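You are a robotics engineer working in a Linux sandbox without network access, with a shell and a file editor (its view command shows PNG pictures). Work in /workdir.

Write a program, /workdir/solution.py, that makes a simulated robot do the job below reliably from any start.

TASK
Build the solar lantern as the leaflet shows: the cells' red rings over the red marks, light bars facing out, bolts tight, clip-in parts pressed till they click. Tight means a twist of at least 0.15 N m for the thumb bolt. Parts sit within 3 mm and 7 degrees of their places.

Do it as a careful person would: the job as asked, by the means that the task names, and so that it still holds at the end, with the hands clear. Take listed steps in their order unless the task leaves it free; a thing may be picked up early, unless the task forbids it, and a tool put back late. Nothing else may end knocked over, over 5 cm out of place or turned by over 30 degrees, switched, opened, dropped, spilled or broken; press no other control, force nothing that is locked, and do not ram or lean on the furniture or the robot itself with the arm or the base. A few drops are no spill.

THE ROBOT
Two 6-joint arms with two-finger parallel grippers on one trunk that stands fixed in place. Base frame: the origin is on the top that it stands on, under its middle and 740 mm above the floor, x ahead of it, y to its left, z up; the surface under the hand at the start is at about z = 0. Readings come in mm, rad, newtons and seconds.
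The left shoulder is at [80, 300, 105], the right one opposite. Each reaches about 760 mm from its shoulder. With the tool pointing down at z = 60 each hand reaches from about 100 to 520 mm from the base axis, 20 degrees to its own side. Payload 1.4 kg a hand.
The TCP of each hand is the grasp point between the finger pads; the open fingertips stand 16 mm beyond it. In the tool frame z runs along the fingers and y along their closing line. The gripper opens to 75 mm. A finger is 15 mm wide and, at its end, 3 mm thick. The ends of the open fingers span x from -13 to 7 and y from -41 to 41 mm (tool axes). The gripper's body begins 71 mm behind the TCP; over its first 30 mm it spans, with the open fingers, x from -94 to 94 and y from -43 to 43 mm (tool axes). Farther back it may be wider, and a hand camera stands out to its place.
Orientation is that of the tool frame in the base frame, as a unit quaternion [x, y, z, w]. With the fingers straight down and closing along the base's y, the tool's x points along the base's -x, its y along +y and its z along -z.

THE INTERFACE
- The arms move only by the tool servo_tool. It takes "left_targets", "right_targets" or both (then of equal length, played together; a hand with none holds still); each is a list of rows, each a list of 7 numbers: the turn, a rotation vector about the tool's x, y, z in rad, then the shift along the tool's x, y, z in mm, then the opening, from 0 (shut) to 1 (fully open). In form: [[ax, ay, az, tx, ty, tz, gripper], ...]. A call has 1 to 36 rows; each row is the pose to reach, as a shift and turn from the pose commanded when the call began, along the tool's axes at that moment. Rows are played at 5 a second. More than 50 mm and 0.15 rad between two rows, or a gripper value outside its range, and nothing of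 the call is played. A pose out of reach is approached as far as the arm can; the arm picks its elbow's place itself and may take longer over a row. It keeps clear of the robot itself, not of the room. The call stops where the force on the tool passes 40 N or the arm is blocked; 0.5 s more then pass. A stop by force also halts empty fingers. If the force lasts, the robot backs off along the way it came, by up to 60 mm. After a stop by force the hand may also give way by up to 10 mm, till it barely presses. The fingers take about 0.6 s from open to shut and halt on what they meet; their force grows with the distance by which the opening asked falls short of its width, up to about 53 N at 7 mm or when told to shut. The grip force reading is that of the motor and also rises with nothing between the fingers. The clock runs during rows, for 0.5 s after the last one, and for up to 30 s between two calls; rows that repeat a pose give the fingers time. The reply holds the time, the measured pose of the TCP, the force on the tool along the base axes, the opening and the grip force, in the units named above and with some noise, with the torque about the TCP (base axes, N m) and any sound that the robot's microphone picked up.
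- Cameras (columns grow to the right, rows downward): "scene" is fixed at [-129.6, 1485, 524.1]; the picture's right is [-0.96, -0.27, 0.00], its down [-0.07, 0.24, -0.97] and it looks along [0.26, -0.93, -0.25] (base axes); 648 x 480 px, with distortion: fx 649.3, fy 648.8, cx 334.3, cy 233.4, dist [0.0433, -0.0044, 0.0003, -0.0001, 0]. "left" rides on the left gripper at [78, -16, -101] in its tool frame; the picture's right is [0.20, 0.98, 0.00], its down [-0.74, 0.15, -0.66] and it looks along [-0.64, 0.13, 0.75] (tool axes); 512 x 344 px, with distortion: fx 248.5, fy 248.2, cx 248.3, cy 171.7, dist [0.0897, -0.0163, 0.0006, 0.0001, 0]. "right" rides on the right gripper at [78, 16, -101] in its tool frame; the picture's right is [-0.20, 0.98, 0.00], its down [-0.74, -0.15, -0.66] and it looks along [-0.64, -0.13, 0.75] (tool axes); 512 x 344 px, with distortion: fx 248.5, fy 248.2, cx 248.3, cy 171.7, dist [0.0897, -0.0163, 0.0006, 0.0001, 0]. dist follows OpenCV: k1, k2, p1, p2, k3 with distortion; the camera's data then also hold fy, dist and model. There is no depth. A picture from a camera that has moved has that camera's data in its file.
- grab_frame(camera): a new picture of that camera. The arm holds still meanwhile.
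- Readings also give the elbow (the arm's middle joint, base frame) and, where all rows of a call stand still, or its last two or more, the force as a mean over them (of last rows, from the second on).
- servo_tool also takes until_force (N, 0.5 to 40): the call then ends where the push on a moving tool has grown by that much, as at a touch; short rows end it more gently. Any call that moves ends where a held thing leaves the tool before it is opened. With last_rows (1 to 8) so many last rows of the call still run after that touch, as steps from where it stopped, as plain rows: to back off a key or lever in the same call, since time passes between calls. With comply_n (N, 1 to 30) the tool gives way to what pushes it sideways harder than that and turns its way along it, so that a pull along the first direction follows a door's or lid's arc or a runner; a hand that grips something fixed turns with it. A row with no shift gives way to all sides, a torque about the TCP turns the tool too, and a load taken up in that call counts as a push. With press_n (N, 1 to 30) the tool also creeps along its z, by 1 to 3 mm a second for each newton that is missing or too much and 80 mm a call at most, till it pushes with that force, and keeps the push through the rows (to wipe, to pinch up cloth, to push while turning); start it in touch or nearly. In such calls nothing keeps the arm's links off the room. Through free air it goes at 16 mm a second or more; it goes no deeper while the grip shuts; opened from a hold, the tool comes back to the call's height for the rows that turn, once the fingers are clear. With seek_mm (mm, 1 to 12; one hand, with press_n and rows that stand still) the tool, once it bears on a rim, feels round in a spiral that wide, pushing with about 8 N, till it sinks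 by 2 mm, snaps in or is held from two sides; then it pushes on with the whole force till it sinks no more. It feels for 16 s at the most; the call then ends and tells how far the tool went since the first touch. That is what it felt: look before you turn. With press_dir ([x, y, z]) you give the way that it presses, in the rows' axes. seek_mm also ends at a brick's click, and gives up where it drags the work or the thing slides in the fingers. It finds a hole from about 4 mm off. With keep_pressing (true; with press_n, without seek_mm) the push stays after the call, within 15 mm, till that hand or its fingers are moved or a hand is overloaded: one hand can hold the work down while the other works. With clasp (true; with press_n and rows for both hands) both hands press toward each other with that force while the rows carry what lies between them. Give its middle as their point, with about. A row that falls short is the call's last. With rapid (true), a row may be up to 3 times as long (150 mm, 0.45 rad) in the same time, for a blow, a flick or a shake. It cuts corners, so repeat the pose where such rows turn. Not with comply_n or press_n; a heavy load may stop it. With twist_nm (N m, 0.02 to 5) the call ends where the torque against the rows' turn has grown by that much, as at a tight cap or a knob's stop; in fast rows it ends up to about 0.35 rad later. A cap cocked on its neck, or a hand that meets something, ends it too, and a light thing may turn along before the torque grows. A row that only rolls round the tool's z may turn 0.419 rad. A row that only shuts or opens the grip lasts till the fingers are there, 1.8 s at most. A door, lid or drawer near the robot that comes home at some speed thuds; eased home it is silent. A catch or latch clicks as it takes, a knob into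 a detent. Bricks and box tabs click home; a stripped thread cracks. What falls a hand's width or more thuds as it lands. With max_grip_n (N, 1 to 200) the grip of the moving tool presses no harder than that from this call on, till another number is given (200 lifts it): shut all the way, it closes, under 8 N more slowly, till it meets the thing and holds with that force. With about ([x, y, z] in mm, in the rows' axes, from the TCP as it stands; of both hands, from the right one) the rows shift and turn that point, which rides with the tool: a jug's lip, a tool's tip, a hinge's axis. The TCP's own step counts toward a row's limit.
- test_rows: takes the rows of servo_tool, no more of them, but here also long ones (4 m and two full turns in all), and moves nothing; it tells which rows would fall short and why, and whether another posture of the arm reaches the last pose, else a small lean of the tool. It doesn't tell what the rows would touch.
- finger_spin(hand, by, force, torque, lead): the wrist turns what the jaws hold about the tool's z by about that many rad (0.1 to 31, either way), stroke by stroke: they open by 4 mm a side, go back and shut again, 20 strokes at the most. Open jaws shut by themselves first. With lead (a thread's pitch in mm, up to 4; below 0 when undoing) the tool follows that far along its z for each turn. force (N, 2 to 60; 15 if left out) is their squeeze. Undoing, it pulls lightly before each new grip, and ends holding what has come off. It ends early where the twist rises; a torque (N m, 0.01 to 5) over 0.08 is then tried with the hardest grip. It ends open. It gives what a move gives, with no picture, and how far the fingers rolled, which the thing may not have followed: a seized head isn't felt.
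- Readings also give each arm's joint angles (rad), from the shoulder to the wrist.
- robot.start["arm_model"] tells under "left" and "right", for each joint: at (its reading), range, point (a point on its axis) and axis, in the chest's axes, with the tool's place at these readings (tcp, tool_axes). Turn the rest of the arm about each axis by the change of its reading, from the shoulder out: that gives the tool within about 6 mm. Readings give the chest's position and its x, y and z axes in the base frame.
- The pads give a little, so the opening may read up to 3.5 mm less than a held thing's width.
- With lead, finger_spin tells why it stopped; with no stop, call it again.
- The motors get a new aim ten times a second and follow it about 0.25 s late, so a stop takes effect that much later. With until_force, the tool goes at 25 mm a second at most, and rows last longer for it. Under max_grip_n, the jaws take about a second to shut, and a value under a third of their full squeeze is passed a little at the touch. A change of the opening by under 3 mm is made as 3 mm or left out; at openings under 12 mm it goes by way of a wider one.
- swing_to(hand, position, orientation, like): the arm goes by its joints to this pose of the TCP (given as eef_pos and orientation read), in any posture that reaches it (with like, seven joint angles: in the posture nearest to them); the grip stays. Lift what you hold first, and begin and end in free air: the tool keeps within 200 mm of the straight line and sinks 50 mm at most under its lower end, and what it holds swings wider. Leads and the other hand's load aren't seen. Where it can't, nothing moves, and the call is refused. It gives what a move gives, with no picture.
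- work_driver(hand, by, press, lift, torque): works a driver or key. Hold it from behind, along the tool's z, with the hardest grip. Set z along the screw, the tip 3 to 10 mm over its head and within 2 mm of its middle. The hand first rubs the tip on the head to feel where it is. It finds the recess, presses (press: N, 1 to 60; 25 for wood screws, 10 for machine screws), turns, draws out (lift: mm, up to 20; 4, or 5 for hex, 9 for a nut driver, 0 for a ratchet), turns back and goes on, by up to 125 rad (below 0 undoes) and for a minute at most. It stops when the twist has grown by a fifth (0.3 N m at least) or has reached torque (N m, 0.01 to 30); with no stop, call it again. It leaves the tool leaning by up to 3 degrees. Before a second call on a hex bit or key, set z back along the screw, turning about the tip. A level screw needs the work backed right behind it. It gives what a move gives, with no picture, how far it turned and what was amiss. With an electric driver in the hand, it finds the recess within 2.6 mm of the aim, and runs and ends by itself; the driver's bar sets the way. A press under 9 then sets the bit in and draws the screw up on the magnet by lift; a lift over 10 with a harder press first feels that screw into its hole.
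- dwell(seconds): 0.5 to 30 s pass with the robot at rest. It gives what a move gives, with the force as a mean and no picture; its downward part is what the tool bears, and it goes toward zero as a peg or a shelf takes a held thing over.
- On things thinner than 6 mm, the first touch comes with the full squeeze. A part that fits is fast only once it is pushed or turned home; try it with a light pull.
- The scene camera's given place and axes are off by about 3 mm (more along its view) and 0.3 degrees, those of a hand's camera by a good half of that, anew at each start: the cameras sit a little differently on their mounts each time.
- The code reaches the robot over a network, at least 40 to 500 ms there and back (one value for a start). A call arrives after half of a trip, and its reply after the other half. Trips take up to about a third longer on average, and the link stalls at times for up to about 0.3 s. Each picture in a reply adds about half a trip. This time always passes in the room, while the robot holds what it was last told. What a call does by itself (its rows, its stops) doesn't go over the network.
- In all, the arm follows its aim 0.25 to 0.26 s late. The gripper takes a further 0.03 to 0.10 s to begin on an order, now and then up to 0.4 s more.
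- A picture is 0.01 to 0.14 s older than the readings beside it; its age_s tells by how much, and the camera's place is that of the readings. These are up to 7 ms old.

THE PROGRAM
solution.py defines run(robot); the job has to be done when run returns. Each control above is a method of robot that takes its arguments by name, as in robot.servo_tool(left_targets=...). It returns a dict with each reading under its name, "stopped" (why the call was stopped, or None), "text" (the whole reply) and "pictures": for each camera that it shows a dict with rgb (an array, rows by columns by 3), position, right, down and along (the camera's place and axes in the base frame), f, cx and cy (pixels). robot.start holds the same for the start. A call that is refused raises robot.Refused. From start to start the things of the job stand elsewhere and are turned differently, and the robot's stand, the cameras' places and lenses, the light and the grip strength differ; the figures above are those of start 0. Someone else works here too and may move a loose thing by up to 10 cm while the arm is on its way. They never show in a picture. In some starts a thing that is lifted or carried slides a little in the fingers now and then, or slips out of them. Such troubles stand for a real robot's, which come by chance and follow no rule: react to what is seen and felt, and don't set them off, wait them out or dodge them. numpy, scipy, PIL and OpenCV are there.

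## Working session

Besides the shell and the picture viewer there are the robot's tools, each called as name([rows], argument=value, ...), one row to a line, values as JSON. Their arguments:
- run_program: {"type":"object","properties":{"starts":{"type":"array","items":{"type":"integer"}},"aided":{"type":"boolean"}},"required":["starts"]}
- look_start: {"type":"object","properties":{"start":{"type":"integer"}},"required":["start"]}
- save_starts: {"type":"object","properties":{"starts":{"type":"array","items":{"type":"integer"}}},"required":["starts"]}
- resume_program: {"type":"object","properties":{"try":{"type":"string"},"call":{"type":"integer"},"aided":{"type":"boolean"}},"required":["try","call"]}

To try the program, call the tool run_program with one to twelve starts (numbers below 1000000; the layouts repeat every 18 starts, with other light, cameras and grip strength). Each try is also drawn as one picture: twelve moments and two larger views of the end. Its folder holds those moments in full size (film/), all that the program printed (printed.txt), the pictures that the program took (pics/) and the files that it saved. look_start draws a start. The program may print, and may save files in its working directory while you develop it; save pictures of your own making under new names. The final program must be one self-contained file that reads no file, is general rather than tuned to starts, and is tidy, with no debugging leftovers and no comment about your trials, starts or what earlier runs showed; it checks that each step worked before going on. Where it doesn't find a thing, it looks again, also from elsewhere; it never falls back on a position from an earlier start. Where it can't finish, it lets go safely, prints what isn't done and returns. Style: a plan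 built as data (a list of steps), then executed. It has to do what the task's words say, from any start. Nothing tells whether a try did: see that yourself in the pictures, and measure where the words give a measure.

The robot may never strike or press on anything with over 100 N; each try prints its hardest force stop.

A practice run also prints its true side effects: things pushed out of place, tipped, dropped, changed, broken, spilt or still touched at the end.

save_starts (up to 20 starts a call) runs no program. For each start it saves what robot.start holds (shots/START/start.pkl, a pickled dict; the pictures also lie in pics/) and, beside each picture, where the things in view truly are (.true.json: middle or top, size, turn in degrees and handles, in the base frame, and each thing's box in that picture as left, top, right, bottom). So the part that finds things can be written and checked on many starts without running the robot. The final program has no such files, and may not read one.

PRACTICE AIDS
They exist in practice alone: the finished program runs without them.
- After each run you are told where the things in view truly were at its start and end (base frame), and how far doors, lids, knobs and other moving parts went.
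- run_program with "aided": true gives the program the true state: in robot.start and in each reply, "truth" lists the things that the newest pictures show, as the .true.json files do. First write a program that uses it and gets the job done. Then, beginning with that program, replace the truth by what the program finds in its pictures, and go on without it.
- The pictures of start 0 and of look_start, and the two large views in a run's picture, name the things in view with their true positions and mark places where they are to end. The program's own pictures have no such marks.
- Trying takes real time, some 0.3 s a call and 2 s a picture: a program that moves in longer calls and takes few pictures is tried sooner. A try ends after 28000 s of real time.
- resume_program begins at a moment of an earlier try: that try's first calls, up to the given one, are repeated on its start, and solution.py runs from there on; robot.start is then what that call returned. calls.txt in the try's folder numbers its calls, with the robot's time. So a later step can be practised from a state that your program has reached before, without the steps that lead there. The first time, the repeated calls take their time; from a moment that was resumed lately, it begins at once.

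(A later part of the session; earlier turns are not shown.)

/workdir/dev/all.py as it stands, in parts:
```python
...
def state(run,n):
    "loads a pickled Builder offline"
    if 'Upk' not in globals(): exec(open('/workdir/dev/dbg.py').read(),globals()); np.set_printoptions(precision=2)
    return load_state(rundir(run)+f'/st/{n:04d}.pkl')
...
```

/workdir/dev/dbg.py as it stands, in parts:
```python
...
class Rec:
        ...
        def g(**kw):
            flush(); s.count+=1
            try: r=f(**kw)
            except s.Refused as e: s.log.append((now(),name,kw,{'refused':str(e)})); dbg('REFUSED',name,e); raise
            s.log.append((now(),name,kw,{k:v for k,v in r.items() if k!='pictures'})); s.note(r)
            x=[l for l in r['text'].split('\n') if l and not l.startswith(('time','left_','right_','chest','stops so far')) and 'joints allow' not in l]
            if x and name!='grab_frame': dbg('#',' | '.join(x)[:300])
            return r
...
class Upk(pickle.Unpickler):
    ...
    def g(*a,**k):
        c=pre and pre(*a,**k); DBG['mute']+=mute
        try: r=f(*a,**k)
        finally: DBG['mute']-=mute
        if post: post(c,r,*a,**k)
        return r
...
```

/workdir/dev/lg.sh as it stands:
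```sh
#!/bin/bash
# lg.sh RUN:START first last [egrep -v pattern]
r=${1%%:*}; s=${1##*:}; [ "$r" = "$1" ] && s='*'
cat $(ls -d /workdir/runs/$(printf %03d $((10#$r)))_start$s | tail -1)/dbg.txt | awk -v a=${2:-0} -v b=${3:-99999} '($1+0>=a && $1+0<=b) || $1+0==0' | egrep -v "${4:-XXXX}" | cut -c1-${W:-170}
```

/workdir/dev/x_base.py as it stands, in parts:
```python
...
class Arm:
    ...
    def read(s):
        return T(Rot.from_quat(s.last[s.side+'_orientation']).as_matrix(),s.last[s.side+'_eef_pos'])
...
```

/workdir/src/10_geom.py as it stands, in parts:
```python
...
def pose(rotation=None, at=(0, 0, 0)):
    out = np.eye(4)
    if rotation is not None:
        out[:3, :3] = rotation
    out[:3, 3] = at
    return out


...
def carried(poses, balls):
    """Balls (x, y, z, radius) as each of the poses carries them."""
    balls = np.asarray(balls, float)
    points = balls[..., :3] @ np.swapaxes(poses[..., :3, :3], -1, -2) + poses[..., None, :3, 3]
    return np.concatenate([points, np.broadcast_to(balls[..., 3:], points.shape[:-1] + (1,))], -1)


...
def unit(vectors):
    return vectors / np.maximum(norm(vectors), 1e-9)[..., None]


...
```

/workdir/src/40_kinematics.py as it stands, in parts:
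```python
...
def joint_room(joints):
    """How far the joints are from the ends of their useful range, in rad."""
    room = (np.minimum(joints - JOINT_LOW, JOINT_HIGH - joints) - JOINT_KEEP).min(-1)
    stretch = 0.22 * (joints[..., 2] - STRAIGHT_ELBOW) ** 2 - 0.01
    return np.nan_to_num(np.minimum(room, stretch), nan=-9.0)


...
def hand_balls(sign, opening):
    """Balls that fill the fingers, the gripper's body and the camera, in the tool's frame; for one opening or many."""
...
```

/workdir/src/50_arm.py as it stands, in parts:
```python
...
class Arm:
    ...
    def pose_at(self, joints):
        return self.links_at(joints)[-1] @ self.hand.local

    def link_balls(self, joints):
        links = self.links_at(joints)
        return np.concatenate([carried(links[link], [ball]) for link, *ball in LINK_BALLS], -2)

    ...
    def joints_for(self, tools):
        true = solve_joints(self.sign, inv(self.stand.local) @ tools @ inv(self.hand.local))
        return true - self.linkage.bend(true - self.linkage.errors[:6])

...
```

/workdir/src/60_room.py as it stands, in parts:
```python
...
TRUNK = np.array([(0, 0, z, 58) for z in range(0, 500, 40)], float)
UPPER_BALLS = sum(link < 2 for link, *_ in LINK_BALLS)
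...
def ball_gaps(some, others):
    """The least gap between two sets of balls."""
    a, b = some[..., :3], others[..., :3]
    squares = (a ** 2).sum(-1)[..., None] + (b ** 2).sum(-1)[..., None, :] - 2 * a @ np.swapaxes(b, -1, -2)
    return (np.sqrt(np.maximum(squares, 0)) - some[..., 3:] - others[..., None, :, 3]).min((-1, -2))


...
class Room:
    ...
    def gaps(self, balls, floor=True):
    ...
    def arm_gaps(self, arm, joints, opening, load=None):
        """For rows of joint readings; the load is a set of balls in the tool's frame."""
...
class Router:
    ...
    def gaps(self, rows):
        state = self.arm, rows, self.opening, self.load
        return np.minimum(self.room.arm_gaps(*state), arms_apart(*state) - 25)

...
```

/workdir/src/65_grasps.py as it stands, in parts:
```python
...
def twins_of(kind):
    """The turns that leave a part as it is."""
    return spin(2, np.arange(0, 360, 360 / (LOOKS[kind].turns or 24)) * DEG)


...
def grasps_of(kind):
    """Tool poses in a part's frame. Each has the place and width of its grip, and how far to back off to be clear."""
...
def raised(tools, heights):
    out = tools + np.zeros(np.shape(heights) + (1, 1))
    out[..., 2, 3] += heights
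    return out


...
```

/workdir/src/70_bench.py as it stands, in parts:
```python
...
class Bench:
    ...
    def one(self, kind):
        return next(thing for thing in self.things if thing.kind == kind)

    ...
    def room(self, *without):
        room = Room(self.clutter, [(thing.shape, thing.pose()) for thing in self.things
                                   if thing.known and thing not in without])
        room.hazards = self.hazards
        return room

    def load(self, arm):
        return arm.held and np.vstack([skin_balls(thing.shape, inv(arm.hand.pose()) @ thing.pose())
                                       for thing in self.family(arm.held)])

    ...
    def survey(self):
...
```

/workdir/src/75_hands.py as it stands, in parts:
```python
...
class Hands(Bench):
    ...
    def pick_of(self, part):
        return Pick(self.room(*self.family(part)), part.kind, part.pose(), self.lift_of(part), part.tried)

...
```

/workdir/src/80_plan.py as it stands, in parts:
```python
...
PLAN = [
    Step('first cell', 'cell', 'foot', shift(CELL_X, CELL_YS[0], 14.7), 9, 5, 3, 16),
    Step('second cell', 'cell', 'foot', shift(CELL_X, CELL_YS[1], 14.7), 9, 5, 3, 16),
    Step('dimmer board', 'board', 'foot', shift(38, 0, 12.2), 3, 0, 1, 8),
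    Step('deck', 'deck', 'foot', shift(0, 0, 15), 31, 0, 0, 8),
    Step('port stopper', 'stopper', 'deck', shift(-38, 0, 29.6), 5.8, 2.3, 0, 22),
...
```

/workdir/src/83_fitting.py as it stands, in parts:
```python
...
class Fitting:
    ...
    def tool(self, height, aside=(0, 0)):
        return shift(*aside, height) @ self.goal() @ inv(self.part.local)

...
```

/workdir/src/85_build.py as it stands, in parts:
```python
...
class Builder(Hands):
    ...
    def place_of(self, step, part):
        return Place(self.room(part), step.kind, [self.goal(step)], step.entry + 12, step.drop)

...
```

View /tmp/a.png

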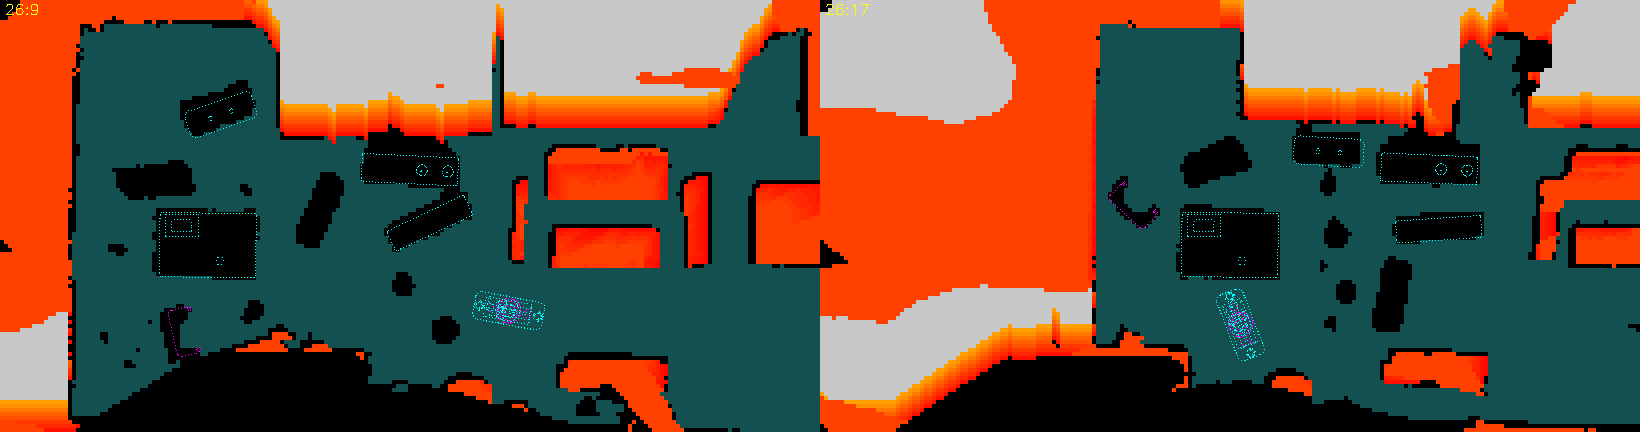

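```bash
cd /workdir; cat src/40_kinematics.py; cat > /tmp/r3.py <<'E'
exec(open('/workdir/dev/all.py').read())
b=state('26:9',585); part=b.one('roof'); arm=b.arms[0]
print('base',arm.base[:3,3])
G=grasps_of('roof'); pick=b.pick_of(part); print('lift',pick.lift)
t,c=pick.survey(arm,G)
for e,x in enumerate(pick.extras):
    rows=np.argwhere(np.isfinite(c[:,:,e])); 
    if len(rows):
        T=t[rows[:,0],rows[:,1],e]; g=pick.room.arm_gaps(arm,arm.joints_for(T),G.width[rows[:,0]]+6)
        print(x,len(rows),g.max())
    else: print(x,0)
# vertical
for dr in (0,-5,-10,-15,-20,-30):
  for z in (0,10,22,40):
    p=part.pose().copy(); u=unit(p[:2,3]-arm.base[:2,3]); p[:2,3]+=dr*u
    T=raised(p@twins_of('roof')@G.tool[:,None],z); r=joint_room(arm.joints_for(T)); print(dr,z,np.nanmax(r).round(3),(r>0.005).sum(),end=' | ')
  print()
b=state('26:17',679); part=b.one('roof'); step=[s for s in PLAN if s.name=='roof'][0]
place=b.place_of(step,part)
for arm in b.arms:
    t,c=place.survey(arm,G); rows=np.argwhere(np.isfinite(c[:,:,0]))
    if len(rows):
        T=t[rows[:,0],rows[:,1],0]; J=arm.joints_for(T); g=place.room.arm_gaps(arm,J,G.width[rows[:,0]]+6); print(arm.side,len(rows),g.max())
        k=np.argmax(g); print(J[k],T[k]); 
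        links,hand=arm.link_balls(J),carried(arm.pose_at(J),hand_balls(arm.sign,62)); moving=np.concatenate([links[:,UPPER_BALLS-2:],hand],1)
        print('trunk',ball_gaps(moving[:,::-3],TRUNK).max(),'scene',place.room.gaps(moving).max())
E
python3 /tmp/r3.py; grep -h "roof" runs/024_start9/printed.txt runs/023_start9/printed.txt; W=220 dev/lg.sh 24:9 | grep -n "roof" | head -8; W=220 dev/lg.sh 26:17 | grep -i -m8 "site\|stand"
```

```text
# ---------------------------------------------------------------- the arms' build

JOINT_LOW = np.array([-2.583, -1.536, 0.035, -1.536, 0.035, -2.059])
JOINT_HIGH = np.array([3.019, 2.059, 3.054, 1.536, 3.107, 2.059])
JOINT_KEEP = np.array([0.1, 0.1, 0.42, 0.03, 0.25, 0.04])
UPPER_ARM, FOREARM, WRIST = 264.0, np.array([245.0, 0.0, 60.0]), 74.0
STRAIGHT_ELBOW = np.arctan2(FOREARM[2], FOREARM[0])
TIP = 16.5
FINGER = np.array([  # z, far x, near x, inner y, outer y
    (TIP, -5, 6, 0, 2.6), (0, -19, 7, 0, 6.5), (-35, -52, 9.5, 0.4, 15.5), (-55, -92, 11, 0.9, 23), (-71, -92, 12, 1, 23)])
FINGER_EDGE = np.array([(7.95, 0, 12.66), (7.95, 1.64, 12.66), (8.16, 6.28, -14), (8.14, 20.9, -49.1)])  # the camera's side


def spin(axis, angles):
    """Turns about the axis 0, 1 or 2, as an array of poses."""
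    out = np.zeros(np.shape(angles) + (4, 4))
    a, b = (axis + 1) % 3, (axis + 2) % 3
    out[..., axis, axis] = out[..., 3, 3] = 1
    out[..., a, a] = out[..., b, b] = np.cos(angles)
    out[..., b, a] = np.sin(angles)
    out[..., a, b] = -out[..., b, a]
    return out


def link_poses(sign, joints):
    """The six links and the tool in the frame of the arm's stand. The sign is -1 for the left arm."""
    q = np.moveaxis(joints, -1, 0)
    steps = (shift(0, 0, 105) @ spin(2, sign * q[0]), shift(20) @ spin(1, q[1]),
             shift(0, 0, UPPER_ARM) @ spin(1, q[2] - np.pi / 2), shift(*FOREARM) @ spin(1, q[3]),
             shift(WRIST) @ spin(2, sign * (np.pi / 2 - q[4])), spin(0, sign * q[5]), shift(166.3, 0, -44) @ rot_y(90))
    return list(itertools.accumulate(steps, np.matmul))


def joint_screws(sign, joints):
    """The twist of the tool, in its own axes, for a turn of each joint."""
    *links, tool = link_poses(sign, joints)
    axes = (sign * EZ, EY, EY, EY, -sign * EZ, sign * EX)
    return np.array([adjoint(inv(tool) @ link)[:, 3:] @ axis for link, axis in zip(links, axes)]).T


def solve_joints(sign, tools):
    """The joints for tool poses in the frame of the arm's stand; NaN where there are none."""
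    wrist = tools[..., :3, :] @ (-44, 0, -166.3, 1) - (0, 0, 105)
    swivel = np.arctan2(wrist[..., 1], wrist[..., 0])
    rest = spin(2, -swivel) @ tools
    side = np.arcsin(np.clip(rest[..., 1, 2], -1, 1))
    pitch = (np.arctan2(-rest[..., 2, 2], rest[..., 0, 2]) + 2) % (2 * np.pi) - 2
    rest = spin(2, -side) @ spin(1, -pitch) @ rest
    out = norm(wrist[..., :2]) - 20 - WRIST * np.cos(pitch)
    up = wrist[..., 2] + WRIST * np.sin(pitch)
    fore = norm(FOREARM)
    cosine = (out ** 2 + up ** 2 - UPPER_ARM ** 2 - fore ** 2) / (2 * UPPER_ARM * fore)
    bend = np.arccos(np.where(np.abs(cosine) < 0.995, cosine, np.nan))
    shoulder = np.arctan2(out, up) - np.arctan2(fore * np.sin(bend), UPPER_ARM + fore * cosine)
    elbow = bend + STRAIGHT_ELBOW
    return np.stack([sign * swivel, shoulder, elbow, pitch - shoulder - elbow + np.pi / 2, np.pi / 2 - sign * side,
                     sign * np.arctan2(rest[..., 2, 1], rest[..., 1, 1])], -1)


def joint_room(joints):
    """How far the joints are from the ends of their useful range, in rad."""
    room = (np.minimum(joints - JOINT_LOW, JOINT_HIGH - joints) - JOINT_KEEP).min(-1)
    stretch = 0.22 * (joints[..., 2] - STRAIGHT_ELBOW) ** 2 - 0.01
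    return np.nan_to_num(np.minimum(room, stretch), nan=-9.0)


def finger_shape():
    """The finger on the tool's +y side when shut, a little larger than it is, and the rail it runs on."""
    grown = FINGER + (0, -0.7, 0.7, -0.4, 0.7)
    grown[0, 0] += 0.7
    return [[(x, y, cut[0]) for cut in pair for x in cut[1:3] for y in cut[3:]] for pair in zip(grown, grown[1:])]


def finger_balls():
    """Balls (x, y, z, radius) that fill the finger on the tool's +y side when shut."""
    balls, z = [], TIP - 1.3
    while z > -71:
        far, near, inner, outer = (np.interp(-z, -FINGER[:, 0], FINGER[:, k]) for k in range(1, 5))
        radius = (outer - inner) / 2
        pitch = max(3.0, 1.2 * radius)
        xs = np.linspace(far + radius, near - 0.8 * radius, int((near - far) / pitch) + 1)
        balls += [(x, inner + radius, z, radius) for x in xs]
        z -= pitch
    for z in (-12, -24, -35, -45, -55, -66):
        far, near, inner, outer = (np.interp(-z, -FINGER[:, 0], FINGER[:, k]) for k in range(1, 5))
        balls += [(far, inner + 1, z, 1), (far, outer, z, 1), (near, outer, z, 1)]
    return np.array(balls)


def hand_balls(sign, opening):
    """Balls that fill the fingers, the gripper's body and the camera, in the tool's frame; for one opening or many."""
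    body = [(x, y, -86, 20) for x in (-74, -53, -31, -10) for y in (-28, 0, 28)]
    body += [(x, y, z, 1) for x in (-94, 10) for y in (-43, 0, 43) for z in (-71, -101)]
    body += [(-44, 0, z, 38) for z in (-115, -140, -165)]
    body += [(x, sign * (x + 44) / 8, -116, 12) for x in (0, 18, 36, 54)] + [(84, 16 * sign, -108, 21)]
    finger = padded(FINGER_BALLS) + np.asarray(opening)[..., None, None] * (0, 0.5, 0, 0)
    body = np.broadcast_to(padded(np.array(body, float)), finger.shape[:-2] + (len(body), 4))
    return np.concatenate([finger, finger * (1, -1, 1, 1), body], -2)


def padded(balls):
    """The farther from the fingers' ends, the less surely the hand's place is known."""
    return balls + np.clip(0.035 * (norm(balls[:, :3] - TIP * EZ) - 35), 0, 4)[:, None] * (0, 0, 0, 1)


FINGER_BALLS = finger_balls()
FINGERS = [Shape(*[Hull('finger', np.array(points) * (1, side, 1)) for points in finger_shape()]) for side in (-1, 1)]
RAIL = Shape(Prism('finger', 106, 130, -101, -66, x=-39))
LINK_BALLS = [  # link, then x, y, z and radius in its frame
    *[(0, 0, 0, z, 52) for z in (-70, -35, 0)], *[(1, 0, 0, z, 45) for z in range(45, 280, 44)],
    *[(2, x, 0, 60, 40) for x in range(40, 250, 41)], (3, 40, 0, 0, 40), (3, 74, 0, 0, 40), (3, 74, 0, 40, 36)]
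base [ 60. 300.   0.]
lift 22.0
0 0
8 0
-8 0
16 257 -2.620830042435583
-16 245 -2.6209427803850582
0 0 -9.0 0 | 0 10 -9.0 0 | 0 22 -9.0 0 | 0 40 -9.0 0 | 
-5 0 -9.0 0 | -5 10 -9.0 0 | -5 22 -9.0 0 | -5 40 -9.0 0 | 
-10 0 -9.0 0 | -10 10 -9.0 0 | -10 22 -9.0 0 | -10 40 -9.0 0 | 
-15 0 -9.0 0 | -15 10 -9.0 0 | -15 22 -9.0 0 | -15 40 -9.0 0 | 
-20 0 -9.0 0 | -20 10 -9.0 0 | -20 22 -9.0 0 | -20 40 -9.0 0 | 
-30 0 -9.0 0 | -30 10 -9.0 0 | -30 22 -9.0 0 | -30 40 -9.0 0 | 
right 297 7.619194903185814
[1.35 0.49 1.18 1.26 1.8  0.95] [[ -0.89  -0.36   0.29 173.39]
 [ -0.34   0.93   0.11 104.42]
 [ -0.31  -0.    -0.95 126.16]
 [  0.     0.     0.     1.  ]]
trunk 17.619194903185814 scene 15.840135730717787
Not done: port stopper, dimmer knob, lamp core, light bar 1, light bar 2, light bar 3, light bar 4, globe, mirror disc, pillar 1, pillar 2, roof, thumb bolt 1, thumb bolt 2, tightening thumb bolt 1, tightening thumb bolt 2, solar panel, handle
Not done: first cell, second cell, dimmer board, deck, port stopper, dimmer knob, lamp core, light bar 1, light bar 2, light bar 3, light bar 4, globe, mirror disc, pillar 1, pillar 2, roof, thumb bolt 1, thumb bolt 2, tightening thumb bolt 1, tightening thumb bolt 2, solar panel, handle
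3:34 find roof True true [558.0, 497.0, 8.0] yaw -70.0 tilt 0 (belief [566.2 499.8  8. ] 110) on foot [-99.1 -260.4  8. ]
34 STATE before standing the foot t=274 cpu=51
```

```bash
cd /workdir; cat src/50_arm.py src/84_screwing.py
```

```text
# ---------------------------------------------------------------- driving an arm

FULL_OPENING = 75.0
DOWN = rot_y(180)
REAL_JOINTS = [0, 1, 3, 4, 5, 6]
STIFFNESS = np.array([80, 80, 80, 10, 10, 10]) * 1000.0  # N mm per rad
FRICTION_LAG = np.array([0.25, 0.55, 0.42, 0.35, 0.4, 0.3]) * DEG
WANDER = spread_of(0.7, 0.7, 0.7, 0.17, 0.17, 0.17)


class Setback(Exception):
    """Something went wrong that another try may put right."""


def camera_pose(data):
    left, _, right = np.linalg.svd(np.column_stack([data['right'], data['down'], data['along']]))
    return pose(left @ right, data['position'])


class Arm:
    """One arm. Its joints are springs with friction, so the aim is led past the place that is wanted."""

    def __init__(self, robot, belief, side):
        self.robot, self.side, self.sign = robot, side, -1 if side == 'left' else 1
        model = robot.start['arm_model'][side]
        self.base = shift(*model['point'][0][:2])
        self.joints = self.aim = np.array(model['at'])[REAL_JOINTS]
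        self.lens = Lens(robot.start['pictures'][side])
        self.stand = Frame(belief, None, self.base, spread_of(10, 10, 4, 0.4, 0.4, 0.01))
        self.linkage = Linkage(belief, self.stand, self.sign)
        self.hand = Frame(belief, self.linkage, np.eye(4), WANDER)
        mount = inv(self.read_pose(self.joints)) @ camera_pose(robot.start['pictures'][side])
        self.camera = Frame(belief, self.hand, mount, spread_of(1.5, 1.5, 2.6, 0.15, 0.15, 0.15))
        self.linkage.set(self.joints)
        self.lag = np.array([FRICTION_LAG, -FRICTION_LAG])
        self.opening = self.width = self.held_width = FULL_OPENING
        self.adrift = True
        self.held = self.other = self.move = self.hold = None
        self.force = np.zeros(3)
        self.clicks = self.chances = 0

    def read_pose(self, joints):
        """The tool's pose as the robot itself reckons it."""
        return self.base @ link_poses(self.sign, joints)[-1]

    def links_at(self, joints):
        return [self.stand.local @ link for link in link_poses(self.sign, joints + self.linkage.bend(joints))]

    def pose_at(self, joints):
        return self.links_at(joints)[-1] @ self.hand.local

    def link_balls(self, joints):
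        links = self.links_at(joints)
        return np.concatenate([carried(links[link], [ball]) for link, *ball in LINK_BALLS], -2)

    def balls(self, joints, opening):
        return np.concatenate([self.link_balls(joints), carried(self.pose_at(joints), hand_balls(self.sign, opening))], -2)

    def joints_for(self, tools):
        true = solve_joints(self.sign, inv(self.stand.local) @ tools @ inv(self.hand.local))
        return true - self.linkage.bend(true - self.linkage.errors[:6])

    def settle(self, joints=None):
        """Tells the belief where the arm is; the farther it went, the less is known of its local error."""
        joints = self.joints if joints is None else joints
        if joints is self.linkage.settled is self.linkage.joints:
            return
        share = np.exp(-0.5 * (norm(joints - self.linkage.settled) / 0.5) ** 2)
        self.hand.local = step_of(share * twist_of(self.hand.local))
        self.hand.fade(share)
        self.hand.loosen((1 - share ** 2) * WANDER)
        self.linkage.settled = joints
        self.linkage.set(joints)

    def take_reading(self, reply):
        joints = np.array(reply[self.side + '_joint angles'])[REAL_JOINTS]
        told = pose(Rotation.from_quat(reply[self.side + '_orientation']).as_matrix(), reply[self.side + '_eef_pos'])
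        weight = 1 / np.array([0.06, 0.06, 0.06, 0.0006, 0.0006, 0.0006])
        screws = joint_screws(self.sign, joints) * weight[:, None]
        miss = twist_of(inv(self.read_pose(joints)) @ told) * weight
        self.joints = joints + np.linalg.solve(screws.T @ screws + np.eye(6) / 0.0003 ** 2, screws.T @ miss)
        self.linkage.set(self.joints)
        self.width = reply[self.side + '_gripper_width']
        self.force = np.array(reply.get(self.side + '_mean force') or reply[self.side + '_contact_force'])

    def order(self, control, **arguments):
        """Makes a call that moves this arm."""
        reply = getattr(self.robot, control)(**arguments)
        for arm in (self, self.other):
            if arm.side + '_joint angles' in reply:
                arm.take_reading(reply)
        self.clicks += bool(re.search('heard.*(snap|click)', reply['text']))
        if reply['stopped']:
            for arm in (self, self.other):
                arm.aim, arm.adrift = arm.joints, True
        elif 'out of reach' in reply['text'] and control == 'servo_tool':
            self.aim, self.adrift = self.joints, True
            self.anchor()
        if self.held and (self.width < max(self.held_width - 4, 0.4 * self.held_width) or 'left the tool' in reply['text']):
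            self.give_up()
        return reply

    def give_up(self):
        """What has slipped out and come to rest may still stand between the fingers."""
        part, self.held = self.held, None
        part.lose()
        self.grip(0)
        if self.width > 0.8:
            self.grip(self.width + 16)
            self.slide_to(self.hand.pose() @ shift(z=-self.move.back), 10)
        raise Setback(f'the {part.kind} slipped out of the fingers')

    def play(self, aims, opening=None, **options):
        """Commands the joints through these aims, five a second. Tells whether all were played."""
        self.opening = self.opening if opening is None else float(np.clip(opening, 0, FULL_OPENING))
        rows, last = [], self.aim
        for aim in aims:
            step = twist_of(inv(self.read_pose(last)) @ self.read_pose(aim))
            count = 1 + int(max(norm(step[:3]) / 46, norm(step[3:]) / 0.14))
            rows += list(np.linspace(last, aim, count + 1)[1:])
            last = aim
        for first in range(0, len(rows), 36):
            part = np.array(rows[first:first + 36])
            steps = [twist_of(step) for step in inv(self.read_pose(self.aim)) @ self.read_pose(part)]
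            targets = [[*step[3:].tolist(), *step[:3].tolist(), self.opening / FULL_OPENING] for step in steps]
            self.aim = aim = part[-1]
            self.order('servo_tool', **{self.side + '_targets': targets}, **options)
            if self.aim is not aim:
                return False
        return True

    def anchor(self):
        """Makes the commanded pose known again."""
        tool = self.read_pose(self.joints)
        joints = self.joints
        try:
            self.order('swing_to', hand=self.side, position=tool[:3, 3].tolist(), like=np.insert(joints, 2, 0).tolist(),
                       orientation=Rotation.from_matrix(tool[:3, :3]).as_quat().tolist())
        except self.robot.Refused:
            return
        self.aim, self.adrift = joints, False

    def led(self, path):
        """The aims that make the joints follow a path in spite of their friction."""
        aims, place, aim = [], self.joints, self.aim
        for joints in path:
            moving = np.abs(joints - place) > 0.02 * DEG
            aim = np.where(moving, joints + np.where(joints > place, *self.lag), aim)
            place = np.where(moving, joints, place)
            aims.append(aim)
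        return aims

    def follow(self, path, opening=None, free=True, **options):
        """Goes through these joint readings. In free air it learns how far the joints lag."""
        travel = path[-1] - ([self.joints] + list(path))[max(0, len(path) - 4)]
        aims = self.led(path)
        done = self.play(aims + aims[-1:], opening, **options)
        if done and free and np.abs(self.aim - self.joints).max() > 1.6 * DEG:
            self.adrift = True
        elif done and free:
            rows = np.array([travel > 0.5 * DEG, travel < -0.5 * DEG])
            self.lag = self.lag + 0.5 * rows * np.clip(self.aim - self.joints - self.lag, -0.5 * DEG, 0.5 * DEG)
        return done

    def joint_line(self, corners, pace=34.0):
        """Rows along straight lines in joint space, about pace mm apart and shorter at the end."""
        path = []
        for start, end in zip(corners, corners[1:]):
            tools = self.read_pose(np.linspace(start, end, 9))
            steps = np.array([twist_of(inv(a) @ b) for a, b in zip(tools, tools[1:])])
            length = 8 * max(norm(steps[:, :3]).max(), 300 * norm(steps[:, 3:]).max())
            path += list(np.linspace(start, end, 2 + int(length / pace))[1:])
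        return eased(corners[0], path)

    def straight_line(self, start, end, pace):
        """Rows along a straight line between two tool poses."""
        step = twist_of(inv(start) @ end)
        count = 1 + int(max(norm(step[:3]), 300 * norm(step[3:])) / pace)
        return list(self.joints_for(np.array([blend(start, end, (k + 1) / count) for k in range(count)])))

    def slide_to(self, tool, pace=15.0, **more):
        path = [joints for joints in self.straight_line(self.hand.pose(), tool, pace) if joint_room(joints) > -0.025]
        return bool(path) and self.follow(eased(self.joints, path), **more)

    def home_on(self, tool, within=0.7, tries=3):
        """Creeps up to a pose in free air."""
        for _ in range(tries):
            miss = self.joints_for(tool) - self.joints
            if not norm(self.hand.pose()[:3, 3] - tool[:3, 3]) > within or not np.isfinite(miss).all():
                break
            against = miss * (self.aim - self.joints) < 0
            across = np.where(miss > 0, *self.lag) * 0.8 - (self.aim - self.joints)
            step = miss + across * against * (np.abs(miss) > 0.06 * DEG)
            self.play([self.aim + 0.6 * step, self.aim + step])

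    def give(self, joints, force, point):
        """How far the joints' springs must be wound up to push with a force at a point in the tool's frame."""
        push = force @ self.pose_at(joints)[:3, :3]
        return joint_screws(self.sign, joints).T @ np.r_[push, np.cross(point, push)] / STIFFNESS

    def grip(self, opening, force=200):
        self.play([self.aim] * 4, opening, max_grip_n=force)


def eased(start, path):
    before = ([start] + path)[-2]
    return path[:-1] + [before + share * (path[-1] - before) for share in (0.7, 1.0)]
# ---------------------------------------------------------------- turning a thumb bolt

HEAD, HEAD_WIDTH, THREAD, PITCH, STROKE_STEP = 134.0, 22.0, 5.5, 0.8, 8
ON_HEAD = (TIP - 3) * EZ
Stroke = namedtuple('Stroke', 'cost arm tools')


def plan_stroke(room, arm, low, high):
    """The best clockwise sweep of a hand round an upright bolt's head that goes down from one point to another."""
    best, headings = Stroke(np.inf, arm, None), np.arange(720, 0, -STROKE_STEP)
    for lean in (0, 5, -5, 10, -10, 15, -15, 22, -22, 30, -30):
        tools = spin(2, headings * DEG) @ rot_y(lean) @ DOWN @ shift(*-ON_HEAD)
        costs = reach_costs(arm, shift(*low) @ tools, backed(shift(*high) @ tools, 6))
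        rows = np.flatnonzero(costs < 0.7)
        if len(rows):
            rows = rows[room.arm_gaps(arm, arm.joints_for(shift(*low) @ raised(tools[rows], 2)), HEAD_WIDTH + 9) > 1.5]
        for run in np.split(rows, np.flatnonzero(np.diff(rows) > 1) + 1):
            cost = abs(lean) / 10 + 60 / min(len(run) - 1, 20) if len(run) > 4 else np.inf
            if cost < best.cost:
                spare = max(len(run) - 21, 0) // 2
                best = Stroke(cost, arm, tools[run[spare:spare + 21]])
    return best


class Screwing:
    """A thumb bolt that stands in its thread is run down with a light grip and then tightened."""

    def __init__(self, builder, step):
        self.builder, self.step = builder, step
        self.bolt, seat = builder.placed[step.host]
        high = self.head()[:3, 3]
        low = high - (high[2] - (seat[2, 3] + HEAD - THREAD)) * EZ
        _, self.arm, self.tools = min((plan_stroke(builder.room(self.bolt), arm, low, high) for arm in builder.arms),
                                      key=lambda stroke: stroke.cost)
        if self.tools is None:
            raise Trouble('no hand can turn the bolt')

    def head(self):
        return shift(*apply(self.bolt.pose(), HEAD * EZ))

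    def look(self):
        view = self.builder.snap(self.arm)
        self.builder.see_lantern(view, self.step)
        self.bolt.loosen(spread_of(0.2, 0.2, 0.7, 0.05, 0.05, 0))
        self.builder.eyes.observe(view, self.bolt, 0.38)

    def swing_back(self, number):
        """Opens the fingers and takes them round to a numbered place in the stroke."""
        arm, path = self.arm, self.arm.joints_for(self.head() @ self.tools)
        if arm.opening < HEAD_WIDTH:
            arm.grip(HEAD_WIDTH + 9)
        if arm.adrift:
            arm.anchor()
        now = np.nanargmin(norm(path - arm.joints))
        arm.follow([joints for joints in path[np.linspace(now, number, abs(now - number) + 1).astype(int)]
                    if np.isfinite(joints).all()])
        self.look()
        arm.home_on(self.head() @ self.tools[number], 0.8, 1)

    def sweep(self):
        """One stroke. Tells whether the bolt went round freely."""
        arm = self.arm
        self.swing_back(0)
        arm.grip(0, 14)
        if abs(arm.width - HEAD_WIDTH) > 4:
            raise Setback('the fingers missed the bolt')
        path = [joints + arm.give(joints, -3 * EZ, ON_HEAD) for joints in arm.joints_for(self.head() @ self.tools[1:])
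                if np.isfinite(joints).all()]
        return arm.follow(path, free=False, twist_nm=0.15)

    def tighten(self):
        """Winds the wrist up against the bolt, time after time. Tells whether the bolt bore the twist."""
        arm, borne = self.arm, 0
        self.swing_back(len(self.tools) // 3)
        arm.grip(0, 45)
        for count in range(8):
            down = -EZ @ arm.hand.pose()[:3, :3]
            screws = joint_screws(arm.sign, arm.joints)
            rates = np.linalg.solve(screws, np.r_[np.cross(ON_HEAD, down), down])
            aim = (arm.joints + screws[3:].T @ down * 1000 * self.step.twist / STIFFNESS
                   + arm.give(arm.joints, -min(2 * count, 10) * EZ, ON_HEAD) + np.where(rates > 0, *arm.lag) * (abs(rates) > 0.05))
            arm.play([arm.aim + (aim - arm.aim) * share for share in (0.25, 0.5, 0.75, 1, 1, 1)])
            borne += rates @ (STIFFNESS * (arm.aim - arm.joints)) / 1000 > self.step.twist
            if borne == 2:
                break
        arm.play([arm.aim + (arm.joints - arm.aim) * share for share in (0.5, 0.85)])
        return borne == 2

    def run(self):
        builder, arm = self.builder, self.arm
        builder.park(arm.other)
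        middle = self.tools[len(self.tools) // 2]
        if not any(builder.travel(arm, joints, HEAD_WIDTH + 12) for back in (16, 12, 8)
                   for joints in [arm.joints_for(backed(self.head() @ middle, back))] if joint_room(joints) > -0.02):
            raise Setback('no way to the bolt')
        self.look()
        arm.slide_to(self.head() @ middle, 5)
        strokes = int(THREAD / PITCH * 360 / (STROKE_STEP * (len(self.tools) - 1)))
        try:
            for count in range(2 * strokes):
                if (not self.sweep() or (count > strokes and count % 3 == 0)) and self.tighten():
                    break
            else:
                raise Setback('the bolt does not get tight')
        finally:
            builder.let_go(arm, HEAD_WIDTH + 12, 16)
        builder.placed[self.step.name] = builder.placed[self.step.host]
```

```bash
cd /workdir; cat dev/dbg.py dev/ed.py; for s in $(seq 0 17); do d=$(ls -d runs/02[3-6]_start$s | tail -1); echo $d $(grep -m1 "STATE before standing" $d/dbg.txt | cut -d' ' -f1); done | tr '\n' ';'
```

```text
import pickle,os,io,time,zlib,traceback
np.set_printoptions(precision=1,suppress=True,linewidth=200)
DBG={'n':0,'robot':None,'t0':time.time(),'seen':[],'b':None,'mute':0,'truth':{}}
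def fmt(x):
    if isinstance(x,np.ndarray): return str(x).replace('  ',' ').replace('[ ','[')
    if isinstance(x,(float,np.floating)): return f'{x:.2f}'
    if isinstance(x,(list,tuple)) and not hasattr(x,'_fields'): return '['+' '.join(map(fmt,x))+']'
    if isinstance(x,Move):
        f=lambda o:f'lean {np.degrees(np.arccos(min(1,-o.tool[2,2]))):.0f} x{o.extra:.0f} o{o.opening:.0f} c{o.cost:.1f}' if o else '-'
        return f'{x.arm.side} c{x.cost:.1f} w{x.width:.0f} | {f(x.pick)} | {f(x.place)}'
    if isinstance(x,Thing): return x.kind
    if isinstance(x,Arm): return x.side
    return str(x)
def twd(m): t=twist_of(m); return np.r_[t[:3],t[3:]/DEG]
def now(): return DBG['robot'].count+DBG['n'] if DBG['robot'] else 0
def dbg(tag,*a):
    flush()
    with open('dbg.txt','a') as f: print(now(),tag,*map(fmt,a),file=f)
def flush():
    seen,DBG['seen']=DBG['seen'],[]; b=DBG['b']
    for view in dict.fromkeys(s[0] for s in seen):
        own=[s for s in seen if s[0] is view]; things=[s[1] for s in own]; os.makedirs('ov',exist_ok=True)
        pickle.dump(dict(arm=view.arm.side,cam=own[-1][4],width=view.width,hand=own[-1][5],other=view.other_hand_state,pic=view.call,
            things=[(t.kind,p,t in things,None) for t,p in own[-1][6]],doubts=[(s[1].kind,s[7],s[8]) for s in own],
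            lens=(view.picture.focal,view.picture.centre,view.picture.dist),last=own[-1][9]),open(f'ov/{view.call:04d}_{view.arm.side[0]}_{now()-view.call}.pkl','wb'))
        with open('dbg.txt','a') as f: print(view.call,'see',view.arm.side[0],'; '.join(f"{s[1].kind} {fmt(s[2])}"+(f" {fmt(s[3])}" if s[3] is not None and (norm(s[3][:3])>0.9 or norm(s[3][3:])>1.5) else '') for s in own),file=f)
class Rec:
    "logs every call"
    def __init__(s,robot): s.r=robot; s.start=robot.start; s.Refused=robot.Refused; s.log=[]; s.count=0; DBG['robot']=s; s.note(robot.start)
    def note(s,r):
        if r.get('truth'): DBG['truth']=r['truth']
    def __getattr__(s,name):
        if name.startswith('__'): raise AttributeError(name)
        f=getattr(s.r,name)
        def g(**kw):
            flush(); s.count+=1
            try: r=f(**kw)
            except s.Refused as e: s.log.append((now(),name,kw,{'refused':str(e)})); dbg('REFUSED',name,e); raise
            s.log.append((now(),name,kw,{k:v for k,v in r.items() if k!='pictures'})); s.note(r)
            x=[l for l in r['text'].split('\n') if l and not l.startswith(('time','left_','right_','chest','stops so far')) and 'joints allow' not in l]
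            if x and name!='grab_frame': dbg('#',' | '.join(x)[:300])
            return r
        return g
    def save(s): flush(); pickle.dump(s.log,open('log.pkl','wb'))
class Pk(pickle.Pickler):
    def persistent_id(s,o):
        if isinstance(o,Rec): return ('robot',0)
        if isinstance(o,type) and globals().get(o.__name__) is o and o.__module__==Rec.__module__: return ('g',o.__name__)
        if isinstance(o,Shape):
            for k,v in SHAPES.items():
                if v is o: return ('shape',k)
        if isinstance(o,Looks):
            for k,v in LOOKS.items():
                if v is o: return ('looks',k)
        if isinstance(o,np.ndarray) and o.shape==GRID_SIZE: return ('none',0)
class Upk(pickle.Unpickler):
    def persistent_load(s,p): return DBG['robot'] if p[0]=='robot' else globals()[p[1]] if p[0]=='g' else SHAPES[p[1]] if p[0]=='shape' else LOOKS[p[1]] if p[0]=='looks' else None
def keep_state(b,tag):
    os.makedirs('st',exist_ok=True); f=io.BytesIO(); Pk(f).dump(b); open(f'st/{now():04d}.pkl','wb').write(zlib.compress(f.getvalue(),1))
    dbg('STATE',tag,f"t={time.time()-DBG['t0']:.0f} cpu={time.process_time():.0f}")
def load_state(path):
    DBG['n']=int(os.path.basename(path)[:4]); b=DBG['b']=Upk(io.BytesIO(zlib.decompress(open(path,'rb').read()))).load()
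    b.foot.shape=foot_shape(b.marks); vars(b).setdefault('setbacks',Counter())
    return b
def wrap_(owner,name,pre=None,post=None,mute=False):
    f=getattr(owner,name); static=isinstance(vars(owner).get(name),staticmethod)
    def g(*a,**k):
        c=pre and pre(*a,**k); DBG['mute']+=mute
        try: r=f(*a,**k)
        finally: DBG['mute']-=mute
        if post: post(c,r,*a,**k)
        return r
    setattr(owner,name,staticmethod(g) if static else g)
def true_of(thing):
    "truth beside belief, relative to the true foot"
    b=DBG['b']; T=DBG['truth']; key={'bolt':'thumb bolt'}.get(thing.kind,thing.kind)
    xs=[x for x in T if key in x['name'].split() or x['name'].endswith(key)]; xs=[x for x in xs if x['name'].endswith('rack')==thing.kind.endswith('rack')]
    if not xs: return 'no truth'
    x=min(xs,key=lambda x:norm(np.array(x['centre'])-thing.middle())); f=[x for x in T if x['name'].endswith('foot')]
    out=f"true {x['centre']} yaw {x['yaw']} tilt {x.get('tilt')} (belief {fmt(thing.middle())} {yaw_of(thing.pose()):.0f})"
    if f and thing is not b.foot: out+=f" on foot {fmt(apply(inv(shift(*f[0]['centre'][:2])@rot_z(f[0]['yaw'])),x['centre']))}"
    return out
def patch():
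    def view_post(c,r,s,arm,data): s.call=now(); s.other_hand_state=arm.other.hand.pose(),arm.other.width
    wrap_(View,'__init__',None,view_post)
    def ob_pre(s,view,thing,*a,**k): cam=view.camera(); return inv(cam)@thing.pose(),s.belief.doubt(thing,view.arm.camera)
    def ob_post(c,r,s,view,thing,*a,**k):
        if r is None or DBG['mute']: return
        cam=view.camera(); mid=shift(*thing.shape.middle)
        DBG['seen'].append((view,thing,r,twd(inv(c[0]@mid)@inv(cam)@thing.pose()@mid),cam,view.arm.hand.pose(),[(t,t.pose()) for t in s.things if t.known or t is thing],c[0],c[1],thing.pose()))
    wrap_(Eyes,'observe',ob_pre,ob_post)
    wrap_(Setback,'__init__',lambda s,*a:dbg('SETBACK',*a)); wrap_(Trouble,'__init__',lambda s,*a:dbg('TROUBLE',*a))
    wrap_(Bench,'find',None,lambda c,r,s,v,t,anyhow:(r or len(v)>5) and dbg('find',t,r,true_of(t) if r else '',t.pose()[2,:3] if r and anyhow else '') ,mute=True)
    wrap_(Bench,'locate',lambda s,t:dbg('LOCATE',t,t.last_seen,true_of(t)))
    wrap_(Bench,'read_details',None,lambda c,r,s,v,t:t.kind in('deck','cell','bar','foot') and (r or abs(t.lead)<0.1) and dbg('lead',t,t.lead,r,s.marks if t.kind=='foot' else ''))
    wrap_(Bench,'travel',None,lambda c,r,s,arm,*a,**k:r or dbg('NO TRAVEL',arm))
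    wrap_(Bench,'view_of',None,lambda c,r,s,arm,*a,**k:r or dbg('no view',arm))
    wrap_(Builder,'attempt',lambda s,name,*a:keep_state(s,'before '+name))
    wrap_(Builder,'relay',lambda s,p,st,direct:dbg('relay',p,direct),lambda c,r,*a,**k:r or dbg('NO RELAY'))
    wrap_(Hands,'hand_over',lambda s,g,t,place=None:dbg('hand over',g,len(t.cost),place is not None),lambda c,r,*a:r or dbg('NO HANDOVER'))
    wrap_(Builder,'plan_giving',None,lambda c,r,*a:dbg('giving',r))
    wrap_(Builder,'put_aside',lambda s,arm:dbg('put aside',arm,arm.held))
    wrap_(Builder,'lay_down',lambda s,m:dbg('lay down',m,m.place.tool[:3,3]))
    wrap_(Hands,'take',lambda s,p,m:dbg('take',p,m,true_of(p)),lambda c,r,s,p,m:dbg('held',f'w {m.arm.width:.1f}',true_of(p)))
    wrap_(Hands,'push',lambda arm,f,*a:arm.hand.pose(),lambda c,r,arm,f,*a:dbg('push',f,arm.hand.pose()[:3,3]-c[:3,3]))
    wrap_(Hands,'poke',lambda s,p,f:dbg('poke',f))
    wrap_(Fitting,'feel',lambda s:s.part.local,lambda c,r,s:dbg('felt',twd(inv(c)@s.part.local)))
    wrap_(Fitting,'insert',lambda s:dbg('insert','doubt',s.doubt()))
    wrap_(Fitting,'lower',None,lambda c,r,s,aside,low:dbg('peck',np.array(aside),'->',twd(inv(s.goal())@s.part.pose()),'lowest',float(low)))
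    wrap_(Fitting,'release',lambda s:dbg('release',twd(inv(s.goal())@s.part.pose())),lambda c,r,s:s.clicked() and dbg('clicked'))
    wrap_(Fitting,'misfit',None,lambda c,r,s:dbg('misfit',r,'click' if s.clicked() else '',true_of(s.part)))
    wrap_(Screwing,'__init__',None,lambda c,r,s,*a:dbg('screw',s.arm,len(s.tools),f'lean {np.degrees(np.arccos(-s.tools[0][2,2])):.0f}'))
    wrap_(Screwing,'sweep',None,lambda c,r,s:dbg('sweep',r,f'w {s.arm.width:.1f} head {s.head()[2,3]:.1f}',true_of(s.bolt).split('(')[0]))
    wrap_(Screwing,'tighten',None,lambda c,r,s:dbg('tighten',r))
def sub(f,a,b,c=1):
    f=f if '/' in f else __import__('glob').glob(f'/workdir/src/{f}*.py')[0]
    s=open(f).read(); assert a in s,(f,a); open(f,'w').write(s.replace(a,b) if c==0 else s.replace(a,b,c))
def between(f,a,b,new):
    "replaces from the start of a up to (not including) b; b=None: to the end"
    f=f if '/' in f else __import__('glob').glob(f'/workdir/src/{f}*.py')[0]
    s=open(f).read(); i=s.index(a); j=len(s) if b is None else s.index(b,i+1); open(f,'w').write(s[:i]+new+s[j:])
runs/025_start0;runs/026_start1 34;runs/026_start2 34;runs/023_start3 34;runs/023_start4 34;runs/023_start5 34;runs/023_start6 34;runs/024_start7 34;runs/023_start8 34;runs/026_start9 34;runs/023_start10 34;runs/026_start11 34;runs/026_start12 34;runs/026_start13 34;runs/026_start14 34;runs/026_start15 34;runs/026_start16 34;runs/026_start17 34;grep: runs/025_start0/dbg.txt: No such file or directory
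```

```bash
cd /workdir; for d in runs/02[46]_start*; do awk '/STATE before solar panel/{p=1} /STATE before handle/{p=0} p' $d/dbg.txt | egrep "take|release|misfit|poke|SETBACK|snap|insert" | sed 's/true.*on foot//; s/true .*//' | cut -c1-95 | tr '\n' '|' | cut -c1-520 | sed "s#^#${d#runs/} #"; echo; done | grep -v '^$'
```

```text
024_start0 748 take panel left c8.1 w44 | lean 18 x0 o62 c0.8 | lean 18 x5 o56 c3.8 no truth|775 release [0.  0.1 5.9 -0.1 -0.1 0.1]|780 misfit [0.37 1.05]  no truth|780 poke 22|785 # heard: snap|
024_start13 714 take panel left c8.7 w66 | lean 6 x0 o75 c0.9 | lean 6 x5 o75 c3.4 no truth|741 release [-0.1 0.  5.6 -0.3 -0.1 -0.2]|746 misfit [0.20 1.03]  no truth|746 poke 22|753 # heard: snap|
024_start14 742 take panel left c8.2 w44 | lean 18 x0 o62 c0.7 | lean 18 x5 o56 c3.9 no truth|787 release [0.2 -0.2 6.  0.1 -0.2 -0.3]|792 misfit [0.50 1.27]  no truth|792 poke 22|802 # heard: snap|
024_start15 834 take panel left c7.3 w44 | lean 6 x0 o62 c0.7 | lean 6 x5 o56 c3.3 no truth|836 SETBACK the panel is not where it was|
024_start16 698 take panel left c7.8 w44 | lean 12 x0 o62 c0.7 | lean 12 x5 o56 c3.7 no truth|729 release [-0.3 0.4 6.1 -0. -0.1 -0.2]|734 misfit [0.36 0.84]  no truth|734 poke 22|740 # heard: snap|
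024_start7 781 take panel left c7.4 w44 | lean 12 x0 o62 c0.7 | lean 12 x5 o56 c3.6 no truth|807 release [0.1 -0.1 6.6 0.2 -0.1 -0.1]|812 misfit [0.50 1.07]  no truth|812 poke 22|819 # heard: snap|
026_start1 682 take panel left c8.1 w44 | lean 18 x0 o62 c0.8 | lean 18 x5 o56 c3.9 no truth|719 release [0.2 0.4 6.3 0.1 -0.3 0.5]|724 misfit [0.32 0.71]  no truth|724 poke 22|729 # heard: snap|
026_start12 661 take panel left c8.0 w44 | lean 18 x0 o62 c0.8 | lean 18 x5 o56 c3.8 no truth|700 release [0.3 0.  5. -0.2 0.1 -0.3]|705 misfit [0.52 0.92]  no truth|705 poke 22|713 # heard: snap|
026_start13 723 take panel left c8.0 w44 | lean 12 x0 o62 c0.7 | lean 12 x5 o56 c3.9 no truth|784 release [0. -0.4 9. -0.5 0.4 -0. ]|789 misfit [0.84 1.33]  no truth|789 poke 22|797 # heard: snap|
026_start14 706 take panel left c7.3 w44 | lean 12 x0 o62 c0.7 | lean 12 x5 o56 c3.4 no truth|733 release [-0.2 0.1 4.3 0.2 0.3 -0.2]|738 misfit [1.35 1.99]  no truth|738 poke 22|749 misfit [1.92 2.16]  no truth|753 misfit [1.02 3.34]  no truth|753 poke 26|765 misfit [2.01 2.36]  no truth|765 SETBACK the panel does not sit right|765 take panel left c8.0 w44 | lean 20 x0 o62 c1.3 | lean 18 x5 o56 c3.7 no truth|776 SETBACK the fingers did not get hold of the panel|
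026_start15 706 take panel left c7.3 w44 | lean 6 x0 o62 c0.7 | lean 6 x5 o56 c3.3 no truth|731 release [-0.4 0.1 4.8 -0.1 0. -0.1]|736 misfit [1.22 2.53]  no truth|736 poke 22|741 # heard: snap|
026_start16 665 take panel left c7.5 w44 | lean 12 x0 o62 c0.7 | lean 12 x5 o56 c3.3 no truth|690 release [-0.3 -0.3 3.1 0.2 -0.  0.2]|695 misfit [0.48 0.50]  no truth|695 poke 22|703 # heard: snap|
```

```bash
cd /workdir; W=220 dev/lg.sh 26:14 715 800; python3 - <<'E'
import pickle,numpy as np
np.set_printoptions(precision=1,suppress=True)
L=pickle.load(open('/workdir/runs/026_start14/log.pkl','rb'))
for n,name,kw,r in L:
    if 765<n<=777 and name!='grab_frame': print(n,name,r.get('left_eef_pos'),r.get('left_gripper_width'),r.get('left_contact_force'),len(kw.get('left_targets',[])))
E
```

```text
716 see l panel 0.81
716 held w 42.8 no truth
720 see l roof 0.50 [0.7 -0.6 -0.8 0.  0.2 -0.2]; panel 0.80
719 see r foot 0.73 [0.6 -1.8 0.6 -0.2 -0.1 0.5]; deck 0.80; roof 0.66; panel 0.79
723 see l roof 0.64; panel 0.75
722 see r foot 0.52 [-0.8 2.4 0.1 0. -0.  0. ]; deck 0.80; roof 0.64; panel 0.74 [0.7 0.2 -3.5 0.3 -2.6 0. ]
724 peck [0 0] -> [0.2 -0.2 2.1 -0.6 0.3 -0. ] lowest 0.00
727 see l roof 0.63 [-0.5 1.6 0.1 0.  0. -0.2]; panel 0.75
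726 see r foot 0.60 [-0.1 1.7 0. -0. -0.  0.3]; deck 0.81; roof 0.65; panel 0.66 [-0.7 -0.1 -0.4 -0.7 -3.5 -0.1]
733 release [-0.2 0.1 4.3 0.2 0.3 -0.2]
737 see l roof 0.66 [-1.  1.5 -0.1 0. -0.  0. ]; panel 0.80 [-1.3 0.6 2.7 -0.3 2.8 -1.8]
738 see r foot 0.65 [-0.8 0.7 0.  0.  0. -0.2]; deck 0.80; roof 0.75; panel 0.83 [0.3 0.2 -1.5 1.9 -1.  0.1]
738 misfit [1.35 1.99]  no truth
738 poke 22
746 push 22 [0.3 -0.8 -0.4]
749 see r deck 0.86 [-0.6 0.7 -0.1 0.  0.  0. ]; roof 0.74; panel 0.82 [-0.7 0.1 0.5 -0.2 -0.2 0.9]
749 misfit [1.92 2.16]  no truth
751 see l foot 0.67 [-1.1 1.6 -0.3 -0.  0.1 0. ]; deck 0.73; roof 0.67; panel 0.82 [-0.1 1.  3.4 -0.1 1.5 -2.2]
753 see r roof 0.57 [-1. -0. -0.4 0.3 0.1 -0.2]; panel 0.68 [0.1 -3.1 1.3 -1.6 0.9 1.3]
753 misfit [1.02 3.34]  no truth
753 poke 26
760 push 26 [0.  0. -0.6]
763 see l foot 0.65 [-1.2 1.4 0.2 0.1 0.1 -0.4]; deck 0.79; roof 0.65; panel 0.87 [-0.8 0.9 -1.1 2.7 -1.4 -0.3]
765 see r roof 0.51; panel 0.71 [-0.9 -0.1 0.5 -0.4 0.6 -0.3]
765 misfit [2.01 2.36]  no truth
765 SETBACK the panel does not sit right
765 STATE before solar panel t=1939 cpu=280
765 take panel left c8.0 w44 | lean 20 x0 o62 c1.3 | lean 18 x5 o56 c3.7 no truth
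768 see l panel 0.77 [-0.7 0.3 0.6 0.  0. -0.1]
776 SETBACK the fingers did not get hold of the panel
776 STATE before solar panel t=1958 cpu=284
776 LOCATE panel [239.4 -69.8 136.3] no truth
797 NO TRAVEL left
797 NO TRAVEL left
797 NO TRAVEL left
797 NO TRAVEL left
797 NO TRAVEL left
797 NO TRAVEL left
797 no view left
766 servo_tool [258.9, 122.5, 263.7] 0.0 [0.5, 0.4, -0.8] 0
767 servo_tool [250.1, -57.2, 174.7] 61.9 [-2.2, 3.5, -2.1] 35
769 servo_tool [247.1, -57.0, 168.8] 61.9 [2.4, -2.3, 1.1] 3
770 servo_tool [242.9, -61.0, 155.2] 61.9 [-0.2, -1.1, 1.1] 4
771 servo_tool [243.3, -61.6, 156.6] 61.9 [0.5, 0.5, -1.5] 2
772 servo_tool [242.0, -63.8, 155.0] 61.9 [0.4, 0.1, 1.0] 4
773 servo_tool [241.6, -63.4, 149.5] 61.9 [0.6, 1.7, 1.0] 2
774 servo_tool [242.9, -64.2, 149.6] 55.3 [-0.7, 1.7, -0.2] 4
775 servo_tool [242.9, -64.1, 148.4] 62.3 [-1.4, 2.1, -0.6] 4
776 servo_tool [244.3, -56.6, 173.5] 62.3 [-2.0, 0.3, -2.3] 5
777 servo_tool [244.5, -56.7, 173.7] 62.3 [-2.0, 2.1, -2.4] 0
```

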